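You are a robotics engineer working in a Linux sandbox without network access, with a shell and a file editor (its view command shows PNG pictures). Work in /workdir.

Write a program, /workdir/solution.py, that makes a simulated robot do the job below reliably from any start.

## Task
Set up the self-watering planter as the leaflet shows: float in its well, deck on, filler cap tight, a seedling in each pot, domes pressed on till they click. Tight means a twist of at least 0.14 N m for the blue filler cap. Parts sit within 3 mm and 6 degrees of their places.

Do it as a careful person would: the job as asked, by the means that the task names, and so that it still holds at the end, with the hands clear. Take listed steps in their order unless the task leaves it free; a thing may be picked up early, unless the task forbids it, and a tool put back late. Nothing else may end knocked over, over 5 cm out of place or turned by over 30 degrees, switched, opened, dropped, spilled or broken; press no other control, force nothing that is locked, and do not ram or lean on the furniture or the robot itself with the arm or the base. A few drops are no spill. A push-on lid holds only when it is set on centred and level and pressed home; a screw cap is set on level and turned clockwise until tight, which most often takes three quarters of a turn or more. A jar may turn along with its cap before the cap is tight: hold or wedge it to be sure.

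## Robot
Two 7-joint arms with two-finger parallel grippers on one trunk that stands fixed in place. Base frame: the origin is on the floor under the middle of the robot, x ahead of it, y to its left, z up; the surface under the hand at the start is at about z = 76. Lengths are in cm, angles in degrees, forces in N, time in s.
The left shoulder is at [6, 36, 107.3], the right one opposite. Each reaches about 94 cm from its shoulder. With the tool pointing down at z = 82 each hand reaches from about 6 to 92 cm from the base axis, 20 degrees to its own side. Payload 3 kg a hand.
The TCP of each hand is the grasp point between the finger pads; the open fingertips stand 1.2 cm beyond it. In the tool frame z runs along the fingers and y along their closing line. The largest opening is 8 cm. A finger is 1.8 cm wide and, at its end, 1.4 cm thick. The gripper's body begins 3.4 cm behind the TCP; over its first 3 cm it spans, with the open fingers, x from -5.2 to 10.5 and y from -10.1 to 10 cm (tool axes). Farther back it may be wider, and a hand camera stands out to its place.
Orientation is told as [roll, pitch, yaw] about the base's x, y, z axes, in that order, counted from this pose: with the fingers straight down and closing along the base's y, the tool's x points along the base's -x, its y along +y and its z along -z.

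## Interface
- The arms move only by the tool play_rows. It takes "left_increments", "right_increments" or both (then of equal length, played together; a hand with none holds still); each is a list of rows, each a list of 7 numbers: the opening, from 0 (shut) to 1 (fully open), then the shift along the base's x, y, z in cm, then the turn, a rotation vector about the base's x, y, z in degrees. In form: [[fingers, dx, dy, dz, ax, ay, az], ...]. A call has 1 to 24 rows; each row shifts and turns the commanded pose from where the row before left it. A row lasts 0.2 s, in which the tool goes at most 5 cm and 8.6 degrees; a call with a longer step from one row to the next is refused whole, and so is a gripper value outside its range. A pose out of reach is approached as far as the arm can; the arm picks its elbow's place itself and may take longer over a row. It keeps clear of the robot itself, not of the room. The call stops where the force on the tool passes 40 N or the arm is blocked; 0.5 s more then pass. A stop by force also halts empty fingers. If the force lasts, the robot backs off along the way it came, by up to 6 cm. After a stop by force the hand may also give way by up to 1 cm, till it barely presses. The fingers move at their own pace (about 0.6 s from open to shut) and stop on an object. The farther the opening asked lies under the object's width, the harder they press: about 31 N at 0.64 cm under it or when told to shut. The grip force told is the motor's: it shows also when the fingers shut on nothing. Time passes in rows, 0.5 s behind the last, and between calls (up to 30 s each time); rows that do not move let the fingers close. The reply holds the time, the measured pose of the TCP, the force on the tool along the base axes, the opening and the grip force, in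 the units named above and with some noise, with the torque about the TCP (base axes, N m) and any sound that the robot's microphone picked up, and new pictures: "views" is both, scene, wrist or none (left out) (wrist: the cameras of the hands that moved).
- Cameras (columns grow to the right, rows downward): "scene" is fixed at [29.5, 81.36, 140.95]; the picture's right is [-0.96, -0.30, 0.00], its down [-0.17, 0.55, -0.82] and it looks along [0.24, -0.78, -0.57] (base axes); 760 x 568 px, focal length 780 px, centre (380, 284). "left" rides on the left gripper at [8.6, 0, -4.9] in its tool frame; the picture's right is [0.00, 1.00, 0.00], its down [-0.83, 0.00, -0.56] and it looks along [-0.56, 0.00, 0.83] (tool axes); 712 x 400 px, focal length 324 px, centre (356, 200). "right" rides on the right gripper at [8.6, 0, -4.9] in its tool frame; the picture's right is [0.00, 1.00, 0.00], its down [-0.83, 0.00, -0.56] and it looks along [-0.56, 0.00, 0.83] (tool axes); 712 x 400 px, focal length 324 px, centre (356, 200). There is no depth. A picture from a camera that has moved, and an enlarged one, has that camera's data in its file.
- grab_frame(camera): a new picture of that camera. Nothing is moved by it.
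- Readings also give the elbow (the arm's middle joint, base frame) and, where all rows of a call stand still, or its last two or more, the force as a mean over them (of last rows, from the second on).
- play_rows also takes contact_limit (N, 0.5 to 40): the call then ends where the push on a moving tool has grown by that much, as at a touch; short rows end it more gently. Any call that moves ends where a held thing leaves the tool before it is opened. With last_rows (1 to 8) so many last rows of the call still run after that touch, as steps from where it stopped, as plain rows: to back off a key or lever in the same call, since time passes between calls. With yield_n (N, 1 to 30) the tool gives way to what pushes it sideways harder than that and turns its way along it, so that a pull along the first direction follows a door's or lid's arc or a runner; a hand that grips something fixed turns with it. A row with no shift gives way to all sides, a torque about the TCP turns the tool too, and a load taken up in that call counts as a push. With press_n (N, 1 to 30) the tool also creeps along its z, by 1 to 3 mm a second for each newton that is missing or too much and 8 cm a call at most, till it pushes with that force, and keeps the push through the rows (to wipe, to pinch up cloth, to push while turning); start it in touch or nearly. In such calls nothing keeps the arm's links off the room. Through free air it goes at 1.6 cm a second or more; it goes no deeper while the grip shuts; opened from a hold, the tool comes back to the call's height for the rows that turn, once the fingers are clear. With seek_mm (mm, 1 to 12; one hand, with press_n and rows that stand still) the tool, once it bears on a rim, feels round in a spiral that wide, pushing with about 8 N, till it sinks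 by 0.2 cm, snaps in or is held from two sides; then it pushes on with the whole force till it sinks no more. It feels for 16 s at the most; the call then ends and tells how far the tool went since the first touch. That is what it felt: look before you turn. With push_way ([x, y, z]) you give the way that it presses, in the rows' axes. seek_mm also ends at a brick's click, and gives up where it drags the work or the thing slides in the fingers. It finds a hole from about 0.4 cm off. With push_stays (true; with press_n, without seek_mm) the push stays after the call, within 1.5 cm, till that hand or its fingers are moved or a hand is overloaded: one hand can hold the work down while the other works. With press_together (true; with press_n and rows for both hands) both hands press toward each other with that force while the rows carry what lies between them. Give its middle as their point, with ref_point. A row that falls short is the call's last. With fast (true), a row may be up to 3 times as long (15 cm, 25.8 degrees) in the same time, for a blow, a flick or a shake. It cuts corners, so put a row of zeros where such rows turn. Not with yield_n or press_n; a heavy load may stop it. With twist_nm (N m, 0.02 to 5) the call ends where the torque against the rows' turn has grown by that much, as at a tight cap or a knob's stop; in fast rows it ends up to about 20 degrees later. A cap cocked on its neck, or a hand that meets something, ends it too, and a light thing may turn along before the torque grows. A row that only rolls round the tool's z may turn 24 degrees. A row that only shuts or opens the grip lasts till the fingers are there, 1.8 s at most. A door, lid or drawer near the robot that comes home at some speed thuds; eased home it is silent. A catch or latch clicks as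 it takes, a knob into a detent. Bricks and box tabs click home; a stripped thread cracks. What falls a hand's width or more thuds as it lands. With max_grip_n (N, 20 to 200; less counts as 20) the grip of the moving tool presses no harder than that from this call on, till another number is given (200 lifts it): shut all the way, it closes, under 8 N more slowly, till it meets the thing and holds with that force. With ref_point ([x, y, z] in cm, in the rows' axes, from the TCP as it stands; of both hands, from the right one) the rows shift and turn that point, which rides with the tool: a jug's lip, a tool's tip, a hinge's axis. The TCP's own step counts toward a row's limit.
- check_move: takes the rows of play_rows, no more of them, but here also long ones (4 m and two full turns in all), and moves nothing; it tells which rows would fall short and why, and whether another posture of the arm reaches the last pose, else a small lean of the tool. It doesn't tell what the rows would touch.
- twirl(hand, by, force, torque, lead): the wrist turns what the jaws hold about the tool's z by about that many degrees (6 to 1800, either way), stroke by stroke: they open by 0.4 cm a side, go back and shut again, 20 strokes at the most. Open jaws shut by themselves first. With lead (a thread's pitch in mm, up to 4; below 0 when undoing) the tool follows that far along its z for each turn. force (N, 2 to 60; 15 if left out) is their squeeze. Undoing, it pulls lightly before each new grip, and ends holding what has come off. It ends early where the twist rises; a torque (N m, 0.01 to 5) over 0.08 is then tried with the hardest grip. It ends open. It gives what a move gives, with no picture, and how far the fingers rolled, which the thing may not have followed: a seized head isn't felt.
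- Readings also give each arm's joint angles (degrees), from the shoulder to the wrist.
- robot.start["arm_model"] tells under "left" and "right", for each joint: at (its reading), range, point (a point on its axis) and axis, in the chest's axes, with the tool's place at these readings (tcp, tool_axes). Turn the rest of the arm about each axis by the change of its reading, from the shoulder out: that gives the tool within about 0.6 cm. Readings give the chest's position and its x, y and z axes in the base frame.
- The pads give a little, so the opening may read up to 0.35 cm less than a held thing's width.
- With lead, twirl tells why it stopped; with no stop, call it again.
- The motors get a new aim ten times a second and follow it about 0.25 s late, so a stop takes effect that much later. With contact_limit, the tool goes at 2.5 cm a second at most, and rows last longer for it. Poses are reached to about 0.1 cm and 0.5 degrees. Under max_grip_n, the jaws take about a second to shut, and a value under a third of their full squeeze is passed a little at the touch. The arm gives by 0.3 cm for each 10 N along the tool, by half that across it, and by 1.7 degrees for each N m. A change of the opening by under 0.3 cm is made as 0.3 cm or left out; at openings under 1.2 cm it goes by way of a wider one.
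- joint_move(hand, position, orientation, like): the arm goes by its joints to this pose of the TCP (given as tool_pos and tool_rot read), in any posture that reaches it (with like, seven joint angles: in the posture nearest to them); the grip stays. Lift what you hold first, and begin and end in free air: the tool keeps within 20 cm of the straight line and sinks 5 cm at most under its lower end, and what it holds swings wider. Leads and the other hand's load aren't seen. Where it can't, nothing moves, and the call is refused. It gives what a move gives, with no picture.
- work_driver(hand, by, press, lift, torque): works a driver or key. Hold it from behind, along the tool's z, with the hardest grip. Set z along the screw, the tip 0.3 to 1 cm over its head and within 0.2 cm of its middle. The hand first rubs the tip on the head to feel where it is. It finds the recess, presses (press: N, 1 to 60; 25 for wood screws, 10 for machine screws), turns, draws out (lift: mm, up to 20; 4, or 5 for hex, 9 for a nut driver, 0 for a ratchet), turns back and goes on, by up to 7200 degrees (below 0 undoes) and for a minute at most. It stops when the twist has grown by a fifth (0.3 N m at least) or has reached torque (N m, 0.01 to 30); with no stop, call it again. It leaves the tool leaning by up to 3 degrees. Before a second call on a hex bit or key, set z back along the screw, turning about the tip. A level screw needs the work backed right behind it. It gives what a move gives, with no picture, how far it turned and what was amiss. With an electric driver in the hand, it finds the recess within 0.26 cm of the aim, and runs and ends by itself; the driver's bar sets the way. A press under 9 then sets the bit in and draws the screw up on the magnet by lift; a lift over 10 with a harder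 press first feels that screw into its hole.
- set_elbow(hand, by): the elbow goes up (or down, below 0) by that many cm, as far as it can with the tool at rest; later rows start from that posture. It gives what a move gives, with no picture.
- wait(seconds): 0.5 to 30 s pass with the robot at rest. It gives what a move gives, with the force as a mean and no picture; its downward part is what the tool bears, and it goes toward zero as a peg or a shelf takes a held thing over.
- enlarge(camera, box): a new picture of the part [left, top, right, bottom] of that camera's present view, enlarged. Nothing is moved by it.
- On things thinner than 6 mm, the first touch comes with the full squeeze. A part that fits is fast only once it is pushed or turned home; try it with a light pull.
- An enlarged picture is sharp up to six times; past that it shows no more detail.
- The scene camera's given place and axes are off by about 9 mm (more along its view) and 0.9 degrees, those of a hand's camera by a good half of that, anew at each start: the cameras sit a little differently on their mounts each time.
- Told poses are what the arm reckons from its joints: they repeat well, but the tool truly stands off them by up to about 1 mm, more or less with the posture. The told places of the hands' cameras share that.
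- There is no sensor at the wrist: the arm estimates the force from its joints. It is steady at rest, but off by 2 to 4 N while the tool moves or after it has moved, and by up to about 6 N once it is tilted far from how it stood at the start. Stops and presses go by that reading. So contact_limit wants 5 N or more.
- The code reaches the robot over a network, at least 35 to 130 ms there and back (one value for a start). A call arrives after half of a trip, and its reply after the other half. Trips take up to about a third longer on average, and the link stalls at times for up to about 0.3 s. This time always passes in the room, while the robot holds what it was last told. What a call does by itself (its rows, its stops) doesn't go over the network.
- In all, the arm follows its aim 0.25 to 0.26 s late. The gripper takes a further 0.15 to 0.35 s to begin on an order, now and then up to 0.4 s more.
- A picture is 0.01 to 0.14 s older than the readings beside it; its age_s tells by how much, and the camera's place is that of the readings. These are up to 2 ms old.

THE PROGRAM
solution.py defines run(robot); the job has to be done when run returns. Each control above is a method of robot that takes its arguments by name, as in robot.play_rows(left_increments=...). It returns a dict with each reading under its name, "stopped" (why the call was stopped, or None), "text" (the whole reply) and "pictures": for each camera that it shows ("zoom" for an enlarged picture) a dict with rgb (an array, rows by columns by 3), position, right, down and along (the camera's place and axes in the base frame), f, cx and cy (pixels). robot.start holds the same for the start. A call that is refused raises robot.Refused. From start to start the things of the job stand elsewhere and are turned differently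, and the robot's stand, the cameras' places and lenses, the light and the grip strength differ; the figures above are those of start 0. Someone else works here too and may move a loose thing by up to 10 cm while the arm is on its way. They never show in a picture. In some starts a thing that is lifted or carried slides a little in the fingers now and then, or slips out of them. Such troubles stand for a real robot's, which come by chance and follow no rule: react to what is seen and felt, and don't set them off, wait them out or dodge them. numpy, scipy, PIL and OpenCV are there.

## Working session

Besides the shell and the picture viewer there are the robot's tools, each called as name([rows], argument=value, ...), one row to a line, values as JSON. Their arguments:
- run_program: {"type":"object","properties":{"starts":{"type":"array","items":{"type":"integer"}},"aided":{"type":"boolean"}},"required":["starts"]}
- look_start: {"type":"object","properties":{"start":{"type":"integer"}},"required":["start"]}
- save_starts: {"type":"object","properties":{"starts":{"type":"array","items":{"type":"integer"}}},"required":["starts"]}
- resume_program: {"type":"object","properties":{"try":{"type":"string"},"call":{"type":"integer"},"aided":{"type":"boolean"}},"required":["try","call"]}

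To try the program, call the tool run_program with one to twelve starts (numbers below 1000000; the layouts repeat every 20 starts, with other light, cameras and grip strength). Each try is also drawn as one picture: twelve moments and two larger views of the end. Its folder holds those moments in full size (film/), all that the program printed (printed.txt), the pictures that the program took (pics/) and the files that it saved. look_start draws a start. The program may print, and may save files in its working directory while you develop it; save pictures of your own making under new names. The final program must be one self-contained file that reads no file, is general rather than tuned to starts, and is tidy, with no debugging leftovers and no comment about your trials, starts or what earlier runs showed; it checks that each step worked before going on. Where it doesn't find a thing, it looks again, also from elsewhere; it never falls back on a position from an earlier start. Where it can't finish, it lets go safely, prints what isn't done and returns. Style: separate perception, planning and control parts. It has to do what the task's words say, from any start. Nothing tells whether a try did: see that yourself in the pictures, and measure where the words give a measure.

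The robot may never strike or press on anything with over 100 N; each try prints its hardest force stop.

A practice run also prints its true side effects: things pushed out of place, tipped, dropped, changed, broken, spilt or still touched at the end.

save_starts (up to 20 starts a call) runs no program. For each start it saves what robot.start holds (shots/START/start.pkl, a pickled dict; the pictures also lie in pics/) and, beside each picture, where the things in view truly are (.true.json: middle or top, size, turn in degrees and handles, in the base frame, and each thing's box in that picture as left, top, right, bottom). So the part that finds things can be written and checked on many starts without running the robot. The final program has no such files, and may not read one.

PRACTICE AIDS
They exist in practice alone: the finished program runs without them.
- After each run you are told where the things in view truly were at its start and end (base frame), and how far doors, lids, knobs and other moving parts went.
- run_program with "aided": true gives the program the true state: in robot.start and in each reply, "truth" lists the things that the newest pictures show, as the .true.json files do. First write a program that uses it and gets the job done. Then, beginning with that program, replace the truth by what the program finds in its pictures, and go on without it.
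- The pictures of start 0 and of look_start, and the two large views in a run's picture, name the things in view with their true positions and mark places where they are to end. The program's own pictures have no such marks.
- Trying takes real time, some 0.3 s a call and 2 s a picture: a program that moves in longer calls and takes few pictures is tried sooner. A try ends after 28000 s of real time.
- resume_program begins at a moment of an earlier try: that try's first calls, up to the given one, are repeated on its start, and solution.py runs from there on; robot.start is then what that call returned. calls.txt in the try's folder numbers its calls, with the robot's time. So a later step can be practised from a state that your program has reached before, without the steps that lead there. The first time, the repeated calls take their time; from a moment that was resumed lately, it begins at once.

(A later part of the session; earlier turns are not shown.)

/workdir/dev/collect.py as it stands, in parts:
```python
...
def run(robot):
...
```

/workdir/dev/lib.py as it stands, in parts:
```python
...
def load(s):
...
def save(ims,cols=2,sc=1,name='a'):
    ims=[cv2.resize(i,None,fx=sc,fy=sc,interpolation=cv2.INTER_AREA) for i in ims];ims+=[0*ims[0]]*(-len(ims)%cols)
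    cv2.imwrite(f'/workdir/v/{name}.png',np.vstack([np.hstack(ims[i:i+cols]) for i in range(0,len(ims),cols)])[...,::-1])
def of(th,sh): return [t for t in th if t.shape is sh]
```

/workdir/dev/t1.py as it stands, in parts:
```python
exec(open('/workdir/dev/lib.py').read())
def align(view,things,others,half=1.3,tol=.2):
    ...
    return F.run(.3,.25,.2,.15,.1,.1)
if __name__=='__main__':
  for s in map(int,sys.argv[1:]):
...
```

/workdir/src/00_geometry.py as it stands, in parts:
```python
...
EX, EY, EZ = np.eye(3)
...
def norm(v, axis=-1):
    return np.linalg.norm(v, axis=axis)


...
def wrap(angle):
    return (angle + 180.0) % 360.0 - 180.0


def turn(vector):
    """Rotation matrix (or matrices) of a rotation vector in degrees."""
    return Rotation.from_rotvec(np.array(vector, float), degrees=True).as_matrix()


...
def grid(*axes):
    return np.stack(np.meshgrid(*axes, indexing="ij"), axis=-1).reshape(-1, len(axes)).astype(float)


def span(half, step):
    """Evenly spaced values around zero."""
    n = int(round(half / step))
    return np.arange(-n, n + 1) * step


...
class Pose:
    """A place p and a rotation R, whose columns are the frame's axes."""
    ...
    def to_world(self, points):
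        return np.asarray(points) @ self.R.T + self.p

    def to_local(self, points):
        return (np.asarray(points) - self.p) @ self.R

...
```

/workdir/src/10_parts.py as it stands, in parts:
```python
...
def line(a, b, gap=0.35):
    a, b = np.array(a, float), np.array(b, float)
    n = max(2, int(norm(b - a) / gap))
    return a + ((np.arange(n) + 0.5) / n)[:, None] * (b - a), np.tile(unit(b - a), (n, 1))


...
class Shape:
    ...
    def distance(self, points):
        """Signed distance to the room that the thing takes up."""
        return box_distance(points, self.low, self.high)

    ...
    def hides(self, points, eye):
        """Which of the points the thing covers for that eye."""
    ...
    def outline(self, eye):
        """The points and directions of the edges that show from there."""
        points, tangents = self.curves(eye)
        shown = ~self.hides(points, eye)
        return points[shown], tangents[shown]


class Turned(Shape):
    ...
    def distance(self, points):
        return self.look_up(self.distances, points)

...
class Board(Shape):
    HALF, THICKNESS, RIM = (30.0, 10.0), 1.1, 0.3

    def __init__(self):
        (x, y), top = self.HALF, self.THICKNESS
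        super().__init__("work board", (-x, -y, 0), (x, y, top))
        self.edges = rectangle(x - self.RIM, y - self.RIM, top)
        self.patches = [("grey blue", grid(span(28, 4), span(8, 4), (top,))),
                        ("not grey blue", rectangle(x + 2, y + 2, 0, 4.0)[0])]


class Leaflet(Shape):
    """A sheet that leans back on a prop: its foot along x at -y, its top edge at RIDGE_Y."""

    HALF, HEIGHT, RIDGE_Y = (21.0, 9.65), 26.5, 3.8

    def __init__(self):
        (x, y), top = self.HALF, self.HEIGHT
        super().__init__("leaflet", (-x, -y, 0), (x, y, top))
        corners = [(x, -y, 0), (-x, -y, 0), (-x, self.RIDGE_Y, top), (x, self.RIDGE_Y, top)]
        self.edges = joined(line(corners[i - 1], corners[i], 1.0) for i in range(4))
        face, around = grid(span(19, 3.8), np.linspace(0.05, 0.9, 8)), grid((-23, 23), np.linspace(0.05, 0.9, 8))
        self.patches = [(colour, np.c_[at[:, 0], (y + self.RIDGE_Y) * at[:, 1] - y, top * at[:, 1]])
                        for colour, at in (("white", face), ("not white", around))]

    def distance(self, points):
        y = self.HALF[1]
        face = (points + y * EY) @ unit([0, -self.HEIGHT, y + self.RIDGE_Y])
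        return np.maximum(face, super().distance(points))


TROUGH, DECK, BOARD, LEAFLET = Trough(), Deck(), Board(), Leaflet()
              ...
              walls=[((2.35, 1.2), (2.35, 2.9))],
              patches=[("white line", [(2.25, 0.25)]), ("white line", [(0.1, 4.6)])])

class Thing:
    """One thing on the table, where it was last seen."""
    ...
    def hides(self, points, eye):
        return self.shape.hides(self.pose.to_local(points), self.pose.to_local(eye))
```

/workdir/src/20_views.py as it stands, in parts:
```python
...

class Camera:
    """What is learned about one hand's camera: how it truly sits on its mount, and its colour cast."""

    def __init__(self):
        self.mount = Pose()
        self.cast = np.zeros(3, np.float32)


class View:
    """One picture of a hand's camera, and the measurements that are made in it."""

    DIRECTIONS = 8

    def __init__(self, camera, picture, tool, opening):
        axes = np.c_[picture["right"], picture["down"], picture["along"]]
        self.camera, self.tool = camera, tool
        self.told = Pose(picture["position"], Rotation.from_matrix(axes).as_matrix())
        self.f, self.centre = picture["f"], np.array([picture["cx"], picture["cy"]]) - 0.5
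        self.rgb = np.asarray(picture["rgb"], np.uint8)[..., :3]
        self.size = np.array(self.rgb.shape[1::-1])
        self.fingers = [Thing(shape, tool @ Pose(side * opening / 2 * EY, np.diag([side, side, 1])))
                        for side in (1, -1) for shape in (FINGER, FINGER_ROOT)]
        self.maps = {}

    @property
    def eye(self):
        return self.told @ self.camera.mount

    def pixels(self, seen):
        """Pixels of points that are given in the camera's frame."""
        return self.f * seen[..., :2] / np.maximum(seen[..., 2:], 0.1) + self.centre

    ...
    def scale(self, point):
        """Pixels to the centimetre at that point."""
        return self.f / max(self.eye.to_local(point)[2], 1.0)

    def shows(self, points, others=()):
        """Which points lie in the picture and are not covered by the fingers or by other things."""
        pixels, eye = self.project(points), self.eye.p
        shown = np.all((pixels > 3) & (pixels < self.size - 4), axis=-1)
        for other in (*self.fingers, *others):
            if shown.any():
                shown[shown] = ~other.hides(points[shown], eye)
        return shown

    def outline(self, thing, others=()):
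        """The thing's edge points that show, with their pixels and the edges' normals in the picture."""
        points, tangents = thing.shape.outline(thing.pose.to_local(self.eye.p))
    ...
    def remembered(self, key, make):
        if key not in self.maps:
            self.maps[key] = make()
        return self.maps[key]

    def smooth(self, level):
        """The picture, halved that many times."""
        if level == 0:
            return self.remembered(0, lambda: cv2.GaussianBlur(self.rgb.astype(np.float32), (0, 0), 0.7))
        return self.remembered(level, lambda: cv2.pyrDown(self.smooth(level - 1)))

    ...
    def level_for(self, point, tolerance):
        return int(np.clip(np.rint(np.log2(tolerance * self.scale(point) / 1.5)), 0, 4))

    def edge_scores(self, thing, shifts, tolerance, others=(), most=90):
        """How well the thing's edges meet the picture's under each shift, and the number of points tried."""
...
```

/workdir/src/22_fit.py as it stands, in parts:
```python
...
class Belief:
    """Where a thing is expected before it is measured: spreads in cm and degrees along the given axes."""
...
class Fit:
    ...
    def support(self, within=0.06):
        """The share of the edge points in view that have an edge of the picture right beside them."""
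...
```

View /workdir/v/a.png

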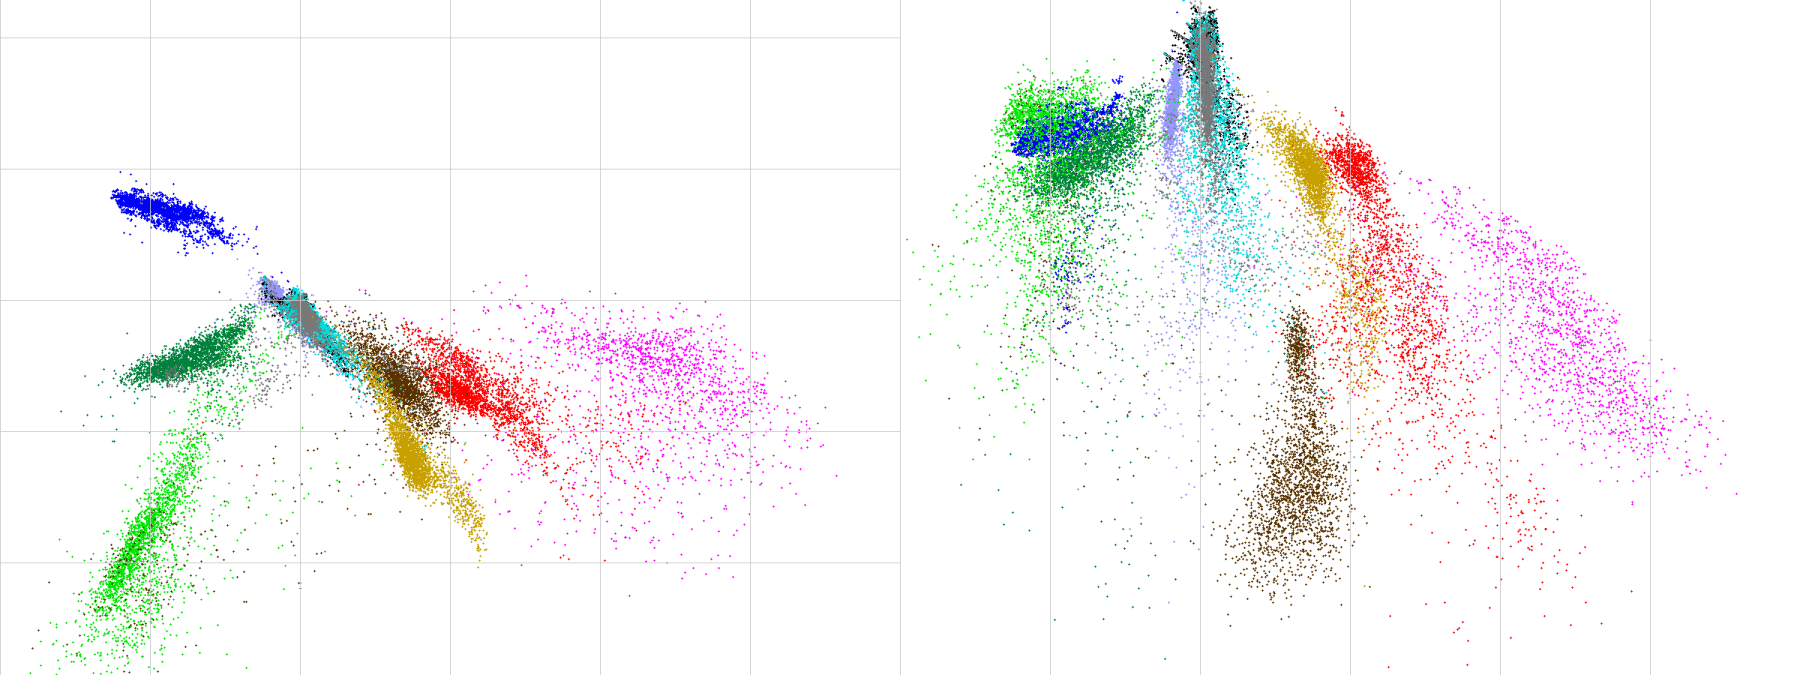

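```bash
cd /workdir && python - <<'E'
s=open('src/20_views.py').read()
s=s.replace('''

class Camera:''','''
# Ranges of the measures in View.hues, which are logarithms: ratios of the channels, and the brightness.
COLOURS = {
    "pale": dict(warm=(-0.4, 0.4), purple=(-0.2, 0.2), light=(4.6, 9)),
    "grey blue": dict(warm=(-0.3, -0.03), purple=(-0.17, 0.1), light=(4.2, 9)),
    "white": dict(warm=(-0.02, 0.35), purple=(-0.17, 0.15), light=(4.5, 9)),
    "wood": dict(warm=(0.45, 1.7), purple=(-0.45, -0.1), light=(4.0, 9)),
    "blue": dict(red=(-9, -0.14), blue=(0.14, 9)),
    "green": dict(red=(-9, -0.12), blue=(-0.55, -0.04), purple=(-9, -0.22)),
    "leaf": dict(red=(-9, -0.12), blue=(-9, -0.5)),
    "red": dict(red=(0.7, 9), purple=(0.42, 9)),
    "clay": dict(red=(0.38, 1.0), purple=(0.0, 0.6), light=(3.2, 9)),
    "soil": dict(red=(0.0, 0.52), blue=(-0.55, 0.05), light=(0, 4.05)),
}
BOARD_COLOUR = np.array([5.06, 5.18, 5.22], np.float32)


def ramp(x, low, high):
    return np.clip((x - low) / (high - low), 0, 1)


class Camera:''')
s=s.replace('''        self.cast = np.zeros(3, np.float32)
''','''        self.cast = np.zeros(3, np.float32)

    def balance(self, view):
        """Takes the cast from the work board, which is the bluest of the pale surfaces."""
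        pale = view.colour("pale", 1) > 0.9
        if pale.sum() > 500:
            logs = np.log(view.smooth(1)[pale] + 6)
            warm = logs[:, 0] - logs[:, 2]
            self.cast = np.median(logs[warm <= np.percentile(warm, 25)], axis=0) - BOARD_COLOUR
        view.maps.clear()
''')
s=s.rstrip('\n')+'''

    def hues(self):
        r, g, b = np.moveaxis(np.log(self.smooth(0) + 6) - self.camera.cast, 2, 0)
        return dict(red=r - g, blue=b - g, warm=r - b, purple=r + b - 2 * g, light=g, whiteness=np.minimum(r, b))

    def colour(self, name, level):
        """How much each pixel looks like that colour, from 0 to 1."""
        def make():
            if name.startswith("not "):
                return 1 - self.colour(name[4:], level)
            if level > 0:
                return cv2.pyrDown(self.colour(name, level - 1))
            hues = self.hues()
            if name == "white line":
                kernel = np.ones((2 * int(self.f / 80) + 1,) * 2, np.uint8)
                ridge = cv2.morphologyEx(hues["whiteness"], cv2.MORPH_TOPHAT, kernel)
                return cv2.dilate(ramp(ridge, 0.08, 0.22) * ramp(abs(hues["warm"]), 0.6, 0.4), np.ones((3, 3)))
            likeness = 1.0
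            for measure, (low, high) in COLOURS[name].items():
                soft = 0.15 if measure == "light" else 0.04
                likeness = likeness * ramp(np.minimum(hues[measure] - low, high - hues[measure]), -soft, soft)
            return likeness
        return self.remembered((name, level), make)

    def colour_scores(self, thing, shifts, tolerance):
        """For each of the thing's colour patches and each shift: the summed likeness, and the share in view."""
        level = max(self.level_for(thing.middle, tolerance) - 1, 0)
        scores = []
        for name, points in thing.shape.patches:
            row, column, inside = self.cells(thing.pose.to_world(points), shifts, level)
            inside &= self.clear_of(self.fingers, level)[row, column]
            scores.append([(self.colour(name, level)[row, column] * inside).mean(axis=1), inside.mean(axis=1)])
        return np.array(scores)

    def clear_of(self, things, level):
        """The pixels on which none of those things shows."""
        def make():
            mask = np.ones(self.smooth(level).shape[:2], np.uint8)
            for thing in things:
                seen = self.eye.to_local(thing.pose.to_world(thing.shape.skin))
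                corners = self.pixels(seen[seen[:, 2] > 1]) / 2 ** level
                if len(corners):
                    cv2.fillConvexPoly(mask, cv2.convexHull(np.int32(np.rint(corners))), 0)
            return mask > 0
        return self.remembered((level, *(thing.pose for thing in things)), make)


'''
s=s.replace('''        shown = np.all((pixels > 3) & (pixels < self.size - 4), axis=-1)
        for other in (*self.fingers, *others):
            if shown.any():
                shown[shown] = ~other.hides(points[shown], eye)
        return shown
''','''        shown = np.all((pixels > 3) & (pixels < self.size - 4), axis=-1)
        column, row = pixels[shown].astype(int).T
        by_fingers = not self.clear_of(self.fingers, 0)[row, column].all()
        for other in (*(self.fingers if by_fingers else ()), *others):
            if shown.any():
                shown[shown] = ~other.hides(points[shown], eye)
        return shown
''')
s=s.replace('''        self.maps = {}

    @property
    def eye(self):
        return self.told @ self.camera.mount
''','''        self.maps = {}

    @property
    def eye(self):
        return self.remembered(self.camera.mount, lambda: self.told @ self.camera.mount)
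''')
open('src/20_views.py','w').write(s)

s=open('src/10_parts.py').read()
s=s.replace("HALF, THICKNESS, RIM = (30.0, 10.0), 1.1, 0.3","HALF, THICKNESS, RIM = (30.0, 10.0), 1.1, 0.22").replace("(21.0, 9.65), 26.5, 3.8","(21.0, 9.65), 26.5, 5.4")
s=s.replace("line(corners[i - 1], corners[i], 1.0) for i in range(4))\n        face, around = grid(span(19, 3.8), np.linspace(0.05, 0.9, 8)), grid((-23, 23), np.linspace(0.05, 0.9, 8))","line(corners[i - 1], corners[i], 1.0) for i in range(4))\n        face, around = grid(span(19, 3.8), np.linspace(0.05, 0.9, 8)), grid((-23, 23), np.linspace(0.05, 0.9, 8))")
open('src/10_parts.py','w').write(s)
E
cat > src/24_search.py <<'E'
# ======================================================================================================
# Perception: finding things, by trying the ways in which they can rest
# ======================================================================================================

TABLE_Z = 76.0


def axis_rotations(step):
    """Rotations that point a round thing's axis in all directions, about that many degrees apart."""
    rotations = []
    for tilt in np.linspace(0, 180, int(round(180 / step)) + 1):
        for way in np.linspace(0, 360, max(1, int(round(360 / step * np.sin(np.radians(tilt))))), endpoint=False):
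            rotations.append(turn(way * EZ) @ turn(tilt * EY))
    return rotations


def level_rotations(yaws):
    return list(turn(np.outer(yaws, EZ)))


class Ground:
    """The height of the table, or of the given things on it, all over the place of work."""

    CELL, LOW, HIGH = 0.25, np.array([10.0, -80.0]), np.array([120.0, 80.0])

    def __init__(self, things=()):
        self.heights = np.full(((self.HIGH - self.LOW) / self.CELL).astype(int), TABLE_Z, np.float32)
        for thing in things:
            shape = thing.shape
            inside = grid(*(np.linspace(a + 0.05, b - 0.05, int((b - a) / 0.2) + 1) for a, b in zip(shape.low, shape.high)))
            points = thing.pose.to_world(inside[shape.distance(inside) < 0.05])
            np.maximum.at(self.heights, self.cells(points), points[:, 2] + 0.05)

    def cells(self, points):
        index = ((points[..., :2] - self.LOW) / self.CELL).astype(int).clip(0, np.array(self.heights.shape) - 1)
        return index[..., 0], index[..., 1]

    def under(self, points):
        return self.heights[self.cells(points)]

    def rest(self, shape, R, spots):
        """The origins of the shape, so turned, when it is let down with its middle over each spot."""
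        skin = (shape.skin - shape.middle) @ R.T
        skin = skin[skin[:, 2] < skin[:, 2].min() + 2.5]
        skin = skin[::len(skin) // 60 + 1]
        z = (self.under(spots[:, None] + 0.93 * skin[:, :2]) - skin[:, 2]).max(axis=1)
        return np.c_[spots, z] - R @ shape.middle


class Search:
    """Looks for one kind of thing in some pictures."""

    def __init__(self, shape, views, ground, others=()):
        self.shape, self.views, self.ground, self.others = shape, views, ground, list(others)

    def scores(self, R, places, tolerance, others=()):
        """Colour and edge scores, from 0 to 1, of the shape at each place."""
        thing = Thing(self.shape, Pose(places[len(places) // 2], R))
        shifts = places - thing.pose.p
        likeness, shown = sum(view.colour_scores(thing, shifts, tolerance) for view in self.views).swapaxes(0, 1)
        colour = np.mean(likeness / (shown + 0.15), axis=0)
        if tolerance > 1:
            return colour, colour
        met, tried = zip(*(view.edge_scores(thing, shifts, tolerance, others) for view in self.views))
        return colour, sum(met) / (sum(tried) + 15)

    def scan(self, rotations, centre, half, tolerance):
        """The best resting pose for each rotation, near that centre, with its score; the best come first."""
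        spots = grid(span(half, tolerance), span(half, tolerance)) + centre[:2]
        found = []
        for R in rotations:
            places = self.ground.rest(self.shape, R, spots)
            colour, edges = self.scores(R, places, tolerance)
            score = 0.35 * colour + 0.65 * edges
            found.append((score.max(), Pose(places[score.argmax()], R)))
        return sorted(found, key=lambda entry: -entry[0])

    def polish(self, pose, tilt):
        """Fits a pose to the edges and tells how well the pictures then bear it out, from 0 to 1."""
        thing = Thing(self.shape, pose)
        near = [other for other in self.others if other.distance(thing.middle) < 12 + norm(self.shape.high)]
        fit = Fit([thing], self.views, near, [Belief(pose, (1, 1, 0.2), (tilt, tilt, 10))]).run(0.45, 0.3, 0.2, 0.12)
        colour, edges = self.scores(thing.pose.R, thing.pose.p[None], 0.15, near)
        thing.score = float(0.3 * colour[0] + 0.35 * edges[0] + 0.35 * fit.support())
        return thing

    def best(self, found, count, tilt):
        return max((self.polish(pose, tilt) for _, pose in found[:count]), key=lambda thing: thing.score)

    def long_thing(self, centre, half, tilt=0.3):
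        """The best place for a long thing that stands about level, anywhere near that centre."""
        found = self.scan(level_rotations(np.arange(0, 360, 10)), centre, half, 2.0)
        for count, yaws, reach, tolerance in ((6, span(7.5, 2.5), 2.4, 0.6), (4, span(2, 1), 0.9, 0.3)):
            found = [self.scan(level_rotations(pose.yaw + yaws), pose.to_world(self.shape.middle), reach, tolerance)[0]
                     for _, pose in found[:count]]
            found.sort(key=lambda entry: -entry[0])
        return self.best(found, 4, tilt)

    def round_thing(self, centre, half=2.4):
        """The best pose for a round part near that centre: standing, or else in any way that it can lie."""
        standing = self.best(self.scan([np.eye(3)], centre, half, 0.3), 1, 4)
        if standing.score > SURE and standing.pose.tilt < 4:
            return standing
        lying = self.best(self.scan(axis_rotations(18)[1:], centre, half, 0.4), 5, 12)
        return lying if lying.score > standing.score + 0.02 else standing

    def spots(self, low, high, count):
        """The places where the shape's own colours gather in all pictures, the clearest first."""
        xy = grid(np.arange(low[0], high[0], 0.8), np.arange(low[1], high[1], 0.8))
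        points = np.vstack([np.c_[xy, self.ground.under(xy) + z] for z in np.linspace(0.9, self.shape.height - 0.9, 3)])
        name = self.shape.patches[0][0]
        white = [other for other in self.others if other.shape in (TROUGH, LEAFLET) and name == "white line"]
        total, seen = np.zeros(len(points)), np.zeros(len(points))
        for view in self.views:
            level = 1 + int(view.f > 500)
            clear = view.clear_of(view.fingers + white, level)
            blur = max(0.6 * self.shape.radius * view.f / 38 / 2 ** level, 1)
            votes = cv2.GaussianBlur(view.colour(name, level) * clear, (0, 0), blur)
            row, column, inside = view.cells(points, np.zeros((1, 3)), level)
            inside &= clear[row, column]
            total += (np.log(votes[row, column] + 0.02) * inside)[0]
            seen += inside[0]
        votes = np.exp((total + np.log(0.02)) / (seen + 1))
        for other in self.others:
            votes[other.distance(points) < (1.5 if other.shape is LEAFLET else 0.3)] = 0
        found = []
        while len(found) < count and votes.max() > 0.035:
            found.append(points[votes.argmax()])
            votes[norm((points - found[-1])[:, :2]) < 3.2] = 0
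        return found


SURE, LIKELY = 0.75, 0.6


def clearest_views(views, point, others, count):
    """Those of the pictures that show the surroundings of that point best."""
    around = point + grid((-1.5, 1.5), (-1.5, 1.5), (0, 1.5))
    merits = [view.shows(around, others).mean() ** 2 * min(view.scale(point), 30) ** 0.5 for view in views]
    return [views[i] for i in np.argsort(merits)[::-1][:count] if merits[i] > 0.5]


E
cat > dev/t5.py <<'E'
"detection on logged surveys"
exec(open('/workdir/dev/lib.py').read())
def align(view,things,others,half=1.3,tol=.2):
    shifts=grid(span(half,tol),span(half,tol),span(half,3*tol))@view.eye.R.T
    sc=sum(view.edge_scores(t,shifts,tol,others,200)[0] for t in things)
    return shifts[np.argmax(sc)]
def err(t,th):
    o=min(of(th,t.shape) or [t],key=lambda o:norm(o.centre-t.middle) if hasattr(o,'centre') else 0)
    if not hasattr(o,'centre'): return f'{t.name[:5]} s{t.score:.2f} ?'
    return f"{t.name[:5]} s{t.score:.2f} e{norm(o.centre-t.middle):.2f} t{t.pose.tilt:.0f}/{o.tilt}"+('' if t.shape.round else f' y{wrap(t.pose.yaw-o.pose.yaw):.1f}')
def big(s):
    cams,V,th=load(s);t0=time.time()
    first=[v for v in V if v.tag=='first'];sv=[v for v in V if v.tag in('first','survey')]
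    for v in first: v.camera.balance(v)
    board=Search(BOARD,first,Ground()).long_thing(np.array([65,0]),30);G=Ground([board])
    vs=clearest_views(sv,board.middle,[],5)
    bars=Ground([board]);bars.heights+=1.2
    deck=Search(DECK,vs,bars).long_thing(board.middle,24)
    trough=Search(TROUGH,vs,G).long_thing(board.middle,24,3)
    print(s,*[err(t,th) for t in(board,deck,trough)],'%.1fs'%(time.time()-t0),sep=' | ')
    things=[deck,trough]
    vs=[v for v in V if v.tag in('first','survey','cal') and sum(len(v.outline(t,things)[0]) for t in things)>250]
    F=Fit(things,vs,things,cameras=cams.values(),beliefs=[Belief(t.pose,.5,3) for t in things],shifts=[align(v,things,things) for v in vs]).run(.3)
    F.shifts=np.array([align(v,things,things,.6) for v in vs]);F.run(.3,.25,.2,.15,.1,.1)
    board=Search(BOARD,sv,Ground(),things).polish(board.pose,.2)
    leaf=Search(LEAFLET,[v for v in sv],Ground(),things).long_thing(board.middle,36)
    print('  ',*[err(t,th) for t in(board,deck,trough,leaf)],'sup %.2f %.1fs'%(F.support(),time.time()-t0),sep=' | ')
    return cams,V,th,sv,[board,deck,trough,leaf]
if __name__=='__main__':
  for s in map(int,sys.argv[1:]):
    cams,V,th,sv,kn=big(s)
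    pickle.dump(({h:(c.mount.p,c.mount.R,c.cast) for h,c in cams.items()},[(t.pose.p,t.pose.R) for t in kn]),open(f'/workdir/dev/big{s}.pkl','wb'))
E
(python dev/t5.py 0 1 2 3 4 5 6 7 8 9 > v/o1.txt 2>&1 & python dev/t5.py 10 11 12 13 14 15 16 17 18 19 > v/o2.txt 2>&1; wait); cat v/o1.txt v/o2.txt
```

```text
0 | work  s0.60 e0.84 t0/0 y179.5 | deck s0.70 e0.57 t1/0 y0.4 | troug s0.65 e0.53 t0/0 y0.2 | 2.8s
   | work  s0.60 e0.62 t0/0 y179.9 | deck s0.70 e0.12 t0/0 y0.0 | troug s0.65 e0.09 t0/0 y-0.0 | leafl s0.38 e16.54 t0/0 y175.9 | sup 0.87 7.5s
1 | work  s0.52 e1.46 t1/0 y1.7 | deck s0.71 e0.88 t1/0 y0.1 | troug s0.70 e1.01 t0/0 y0.1 | 2.8s
   | work  s0.52 e1.34 t1/0 y1.0 | deck s0.71 e0.12 t0/0 y-0.0 | troug s0.70 e0.06 t0/0 y-0.0 | leafl s0.69 e0.29 t1/0 y-0.6 | sup 0.90 7.4s
2 | work  s0.57 e0.87 t1/0 y-178.4 | deck s0.51 e11.48 t0/0 y-179.8 | troug s0.67 e0.70 t1/0 y0.4 | 2.7s
   | work  s0.55 e0.56 t1/0 y-179.3 | deck s0.51 e11.15 t1/0 y179.6 | troug s0.67 e0.68 t1/0 y-0.3 | leafl s0.68 e0.53 t1/0 y-1.0 | sup 0.58 7.2s
3 | work  s0.53 e1.09 t1/0 y-179.1 | deck s0.65 e0.55 t0/0 y1.0 | troug s0.62 e0.64 t1/0 y0.8 | 2.6s
   | work  s0.58 e0.89 t1/0 y-179.8 | deck s0.65 e0.10 t0/0 y0.2 | troug s0.62 e0.08 t0/0 y0.2 | leafl s0.71 e0.41 t0/0 y-0.4 | sup 0.88 7.0s
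4 | work  s0.52 e0.47 t1/0 y-0.8 | deck s0.75 e0.54 t0/0 y-0.0 | troug s0.73 e0.51 t0/0 y-0.6 | 2.7s
   | work  s0.61 e0.29 t0/0 y-0.4 | deck s0.75 e0.05 t0/0 y-0.1 | troug s0.73 e0.08 t0/0 y-0.5 | leafl s0.78 e0.30 t1/0 y0.0 | sup 0.92 7.3s
5 | work  s0.58 e0.27 t0/0 y179.4 | deck s0.60 e0.86 t1/0 y0.1 | troug s0.61 e0.53 t0/0 y-0.4 | 2.6s
   | work  s0.75 e0.21 t0/0 y180.0 | deck s0.60 e0.12 t0/0 y0.0 | troug s0.61 e0.05 t0/0 y-0.0 | leafl s0.47 e2.37 t1/0 y-124.7 | sup 0.91 7.0s
6 | work  s0.45 e1.06 t0/0 y2.3 | deck s0.51 e11.58 t1/0 y179.9 | troug s0.56 e0.51 t0/0 y179.8 | 2.5s
   | work  s0.43 e0.92 t1/0 y2.5 | deck s0.51 e11.22 t0/0 y-180.0 | troug s0.56 e0.02 t0/0 y-180.0 | leafl s0.70 e0.21 t0/0 y-0.6 | sup 0.62 6.9s
7 | work  s0.45 e27.87 t1/0 y-90.1 | deck s0.71 e0.43 t0/0 y-0.1 | troug s0.69 e0.35 t0/0 y-0.1 | 2.7s
   | work  s0.57 e28.24 t0/0 y-90.0 | deck s0.71 e0.09 t0/0 y0.0 | troug s0.69 e0.06 t1/0 y-0.0 | leafl s0.32 e6.51 t0/0 y140.9 | sup 0.88 7.0s
8 | work  s0.60 e0.69 t0/0 y0.6 | deck s0.73 e0.80 t0/0 y0.2 | troug s0.71 e0.65 t0/0 y0.3 | 2.4s
   | work  s0.68 e0.39 t0/0 y0.2 | deck s0.73 e0.18 t0/0 y-0.0 | troug s0.71 e0.15 t1/0 y-0.0 | leafl s0.38 e18.34 t0/0 y158.6 | sup 0.87 6.6s
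9 | work  s0.53 e0.19 t0/0 y178.9 | deck s0.66 e0.39 t0/0 y-0.2 | troug s0.69 e0.55 t3/4 y0.0 | 2.4s
   | work  s0.67 e0.11 t1/0 y179.5 | deck s0.66 e0.08 t0/0 y0.1 | troug s0.69 e0.13 t4/4 y0.3 | leafl s0.77 e0.25 t1/0 y-0.1 | sup 0.91 6.9s
10 | work  s0.61 e0.38 t2/0 y-0.2 | deck s0.80 e0.26 t0/0 y-0.1 | troug s0.78 e0.18 t0/0 y0.1 | 2.8s
   | work  s0.68 e0.25 t0/0 y-0.1 | deck s0.80 e0.08 t0/0 y-0.1 | troug s0.78 e0.03 t0/0 y-0.1 | leafl s0.77 e0.51 t0/0 y0.0 | sup 0.93 7.4s
11 | work  s0.51 e0.74 t1/0 y-0.4 | deck s0.63 e0.53 t0/0 y0.5 | troug s0.63 e0.44 t0/0 y0.4 | 2.8s
   | work  s0.53 e0.46 t1/0 y-0.5 | deck s0.63 e0.12 t0/0 y0.1 | troug s0.63 e0.06 t0/0 y0.0 | leafl s0.39 e16.48 t0/0 y177.1 | sup 0.88 7.5s
12 | work  s0.51 e0.44 t1/0 y178.6 | deck s0.65 e0.64 t1/0 y-0.0 | troug s0.55 e0.62 t2/0 y179.6 | 2.7s
   | work  s0.63 e0.27 t0/0 y179.3 | deck s0.65 e0.32 t0/0 y-0.0 | troug s0.55 e0.49 t4/0 y179.8 | leafl s0.75 e0.42 t0/0 y-0.7 | sup 0.67 7.3s
13 | work  s0.49 e0.68 t1/0 y-1.3 | deck s0.62 e0.63 t1/0 y0.8 | troug s0.55 e0.56 t1/0 y-0.5 | 2.5s
   | work  s0.52 e0.51 t1/0 y-0.9 | deck s0.62 e0.09 t0/0 y-0.0 | troug s0.55 e0.40 t0/0 y-0.2 | leafl s0.42 e4.95 t1/0 y-145.7 | sup 0.73 6.9s
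14 | work  s0.52 e0.73 t1/0 y0.3 | deck s0.76 e0.45 t0/0 y-0.2 | troug s0.58 e0.76 t0/6 y0.1 | 2.6s
   | work  s0.72 e0.33 t1/0 y0.1 | deck s0.76 e0.06 t0/0 y-0.0 | troug s0.58 e0.06 t6/6 y0.4 | leafl s0.74 e0.35 t0/0 y-0.1 | sup 0.92 7.0s
15 | work  s0.57 e1.72 t1/0 y0.0 | deck s0.63 e0.79 t1/0 y0.1 | troug s0.62 e0.80 t0/0 y-0.0 | 2.7s
   | work  s0.45 e1.48 t2/0 y-0.3 | deck s0.63 e0.09 t0/0 y-0.0 | troug s0.62 e0.03 t0/0 y-0.0 | leafl s0.40 e16.74 t0/0 y169.3 | sup 0.91 7.4s
16 | work  s0.61 e0.94 t1/0 y-179.4 | deck s0.72 e0.48 t0/0 y0.1 | troug s0.65 e0.52 t3/5 y-0.3 | 2.7s
   | work  s0.68 e0.48 t2/0 y-179.5 | deck s0.72 e0.13 t0/0 y0.0 | troug s0.65 e0.11 t5/5 y-0.4 | leafl s0.72 e0.34 t1/0 y-0.5 | sup 0.88 7.2s
17 | work  s0.56 e0.66 t0/0 y0.4 | deck s0.83 e0.94 t0/0 y0.2 | troug s0.63 e0.68 t1/0 y-0.2 | 2.7s
   | work  s0.72 e0.23 t0/0 y0.1 | deck s0.83 e0.19 t0/0 y0.0 | troug s0.63 e0.09 t1/0 y-0.0 | leafl s0.70 e0.29 t0/0 y-0.6 | sup 0.88 7.1s
18 | work  s0.63 e0.87 t0/0 y0.0 | deck s0.73 e0.66 t1/0 y0.0 | troug s0.64 e0.66 t1/0 y-0.4 | 2.4s
   | work  s0.70 e0.33 t1/0 y-0.1 | deck s0.73 e0.21 t0/0 y0.0 | troug s0.64 e0.70 t1/0 y0.2 | leafl s0.43 e16.46 t0/0 y168.5 | sup 0.75 6.8s
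19 | work  s0.54 e0.93 t0/0 y-179.9 | deck s0.74 e0.82 t0/0 y-0.1 | troug s0.73 e0.91 t0/0 y-0.3 | 2.6s
   | work  s0.59 e0.71 t0/0 y-180.0 | deck s0.74 e0.13 t0/0 y0.0 | troug s0.73 e0.09 t0/0 y-0.1 | leafl s0.75 e0.35 t1/0 y-0.2 | sup 0.90 7.0s
```

```bash
cd /workdir && cat > dev/t6.py <<'E'
exec(open('/workdir/dev/lib.py').read())
ims=[]
PAL={'wood':(120,90,0),'grey blue':(90,90,170),'white':(200,200,200),'blue':(0,0,255),'green':(0,140,70),'leaf':(0,255,0),'red':(255,0,255),'clay':(255,60,0),'soil':(0,200,200)}
for a in sys.argv[1:]:
    s,i=map(int,a.split(':'));cams,V,th=load(s)
    for v in V:
        if v.tag=='first': v.camera.balance(v)
    v=V[i] if i>=0 else [v for v in V if v.hand=='right'][-i-1];print(v.camera.cast)
    im=sum(v.colour(k,0)[...,None]*np.array(c) for k,c in PAL.items())
    ims+=[v.rgb,im.clip(0,255).astype(np.uint8),np.repeat((255*v.colour('white line',0))[...,None],3,2).astype(np.uint8)]
save(ims,3,.85)
E
python dev/t6.py 7:0 6:-1 15:0 2:-6
```

```text
[-0.11 -0.07  0.02]
[0.06 0.03 0.04]
[ 0.13  0.01 -0.01]
[0.15 0.11 0.08]
```

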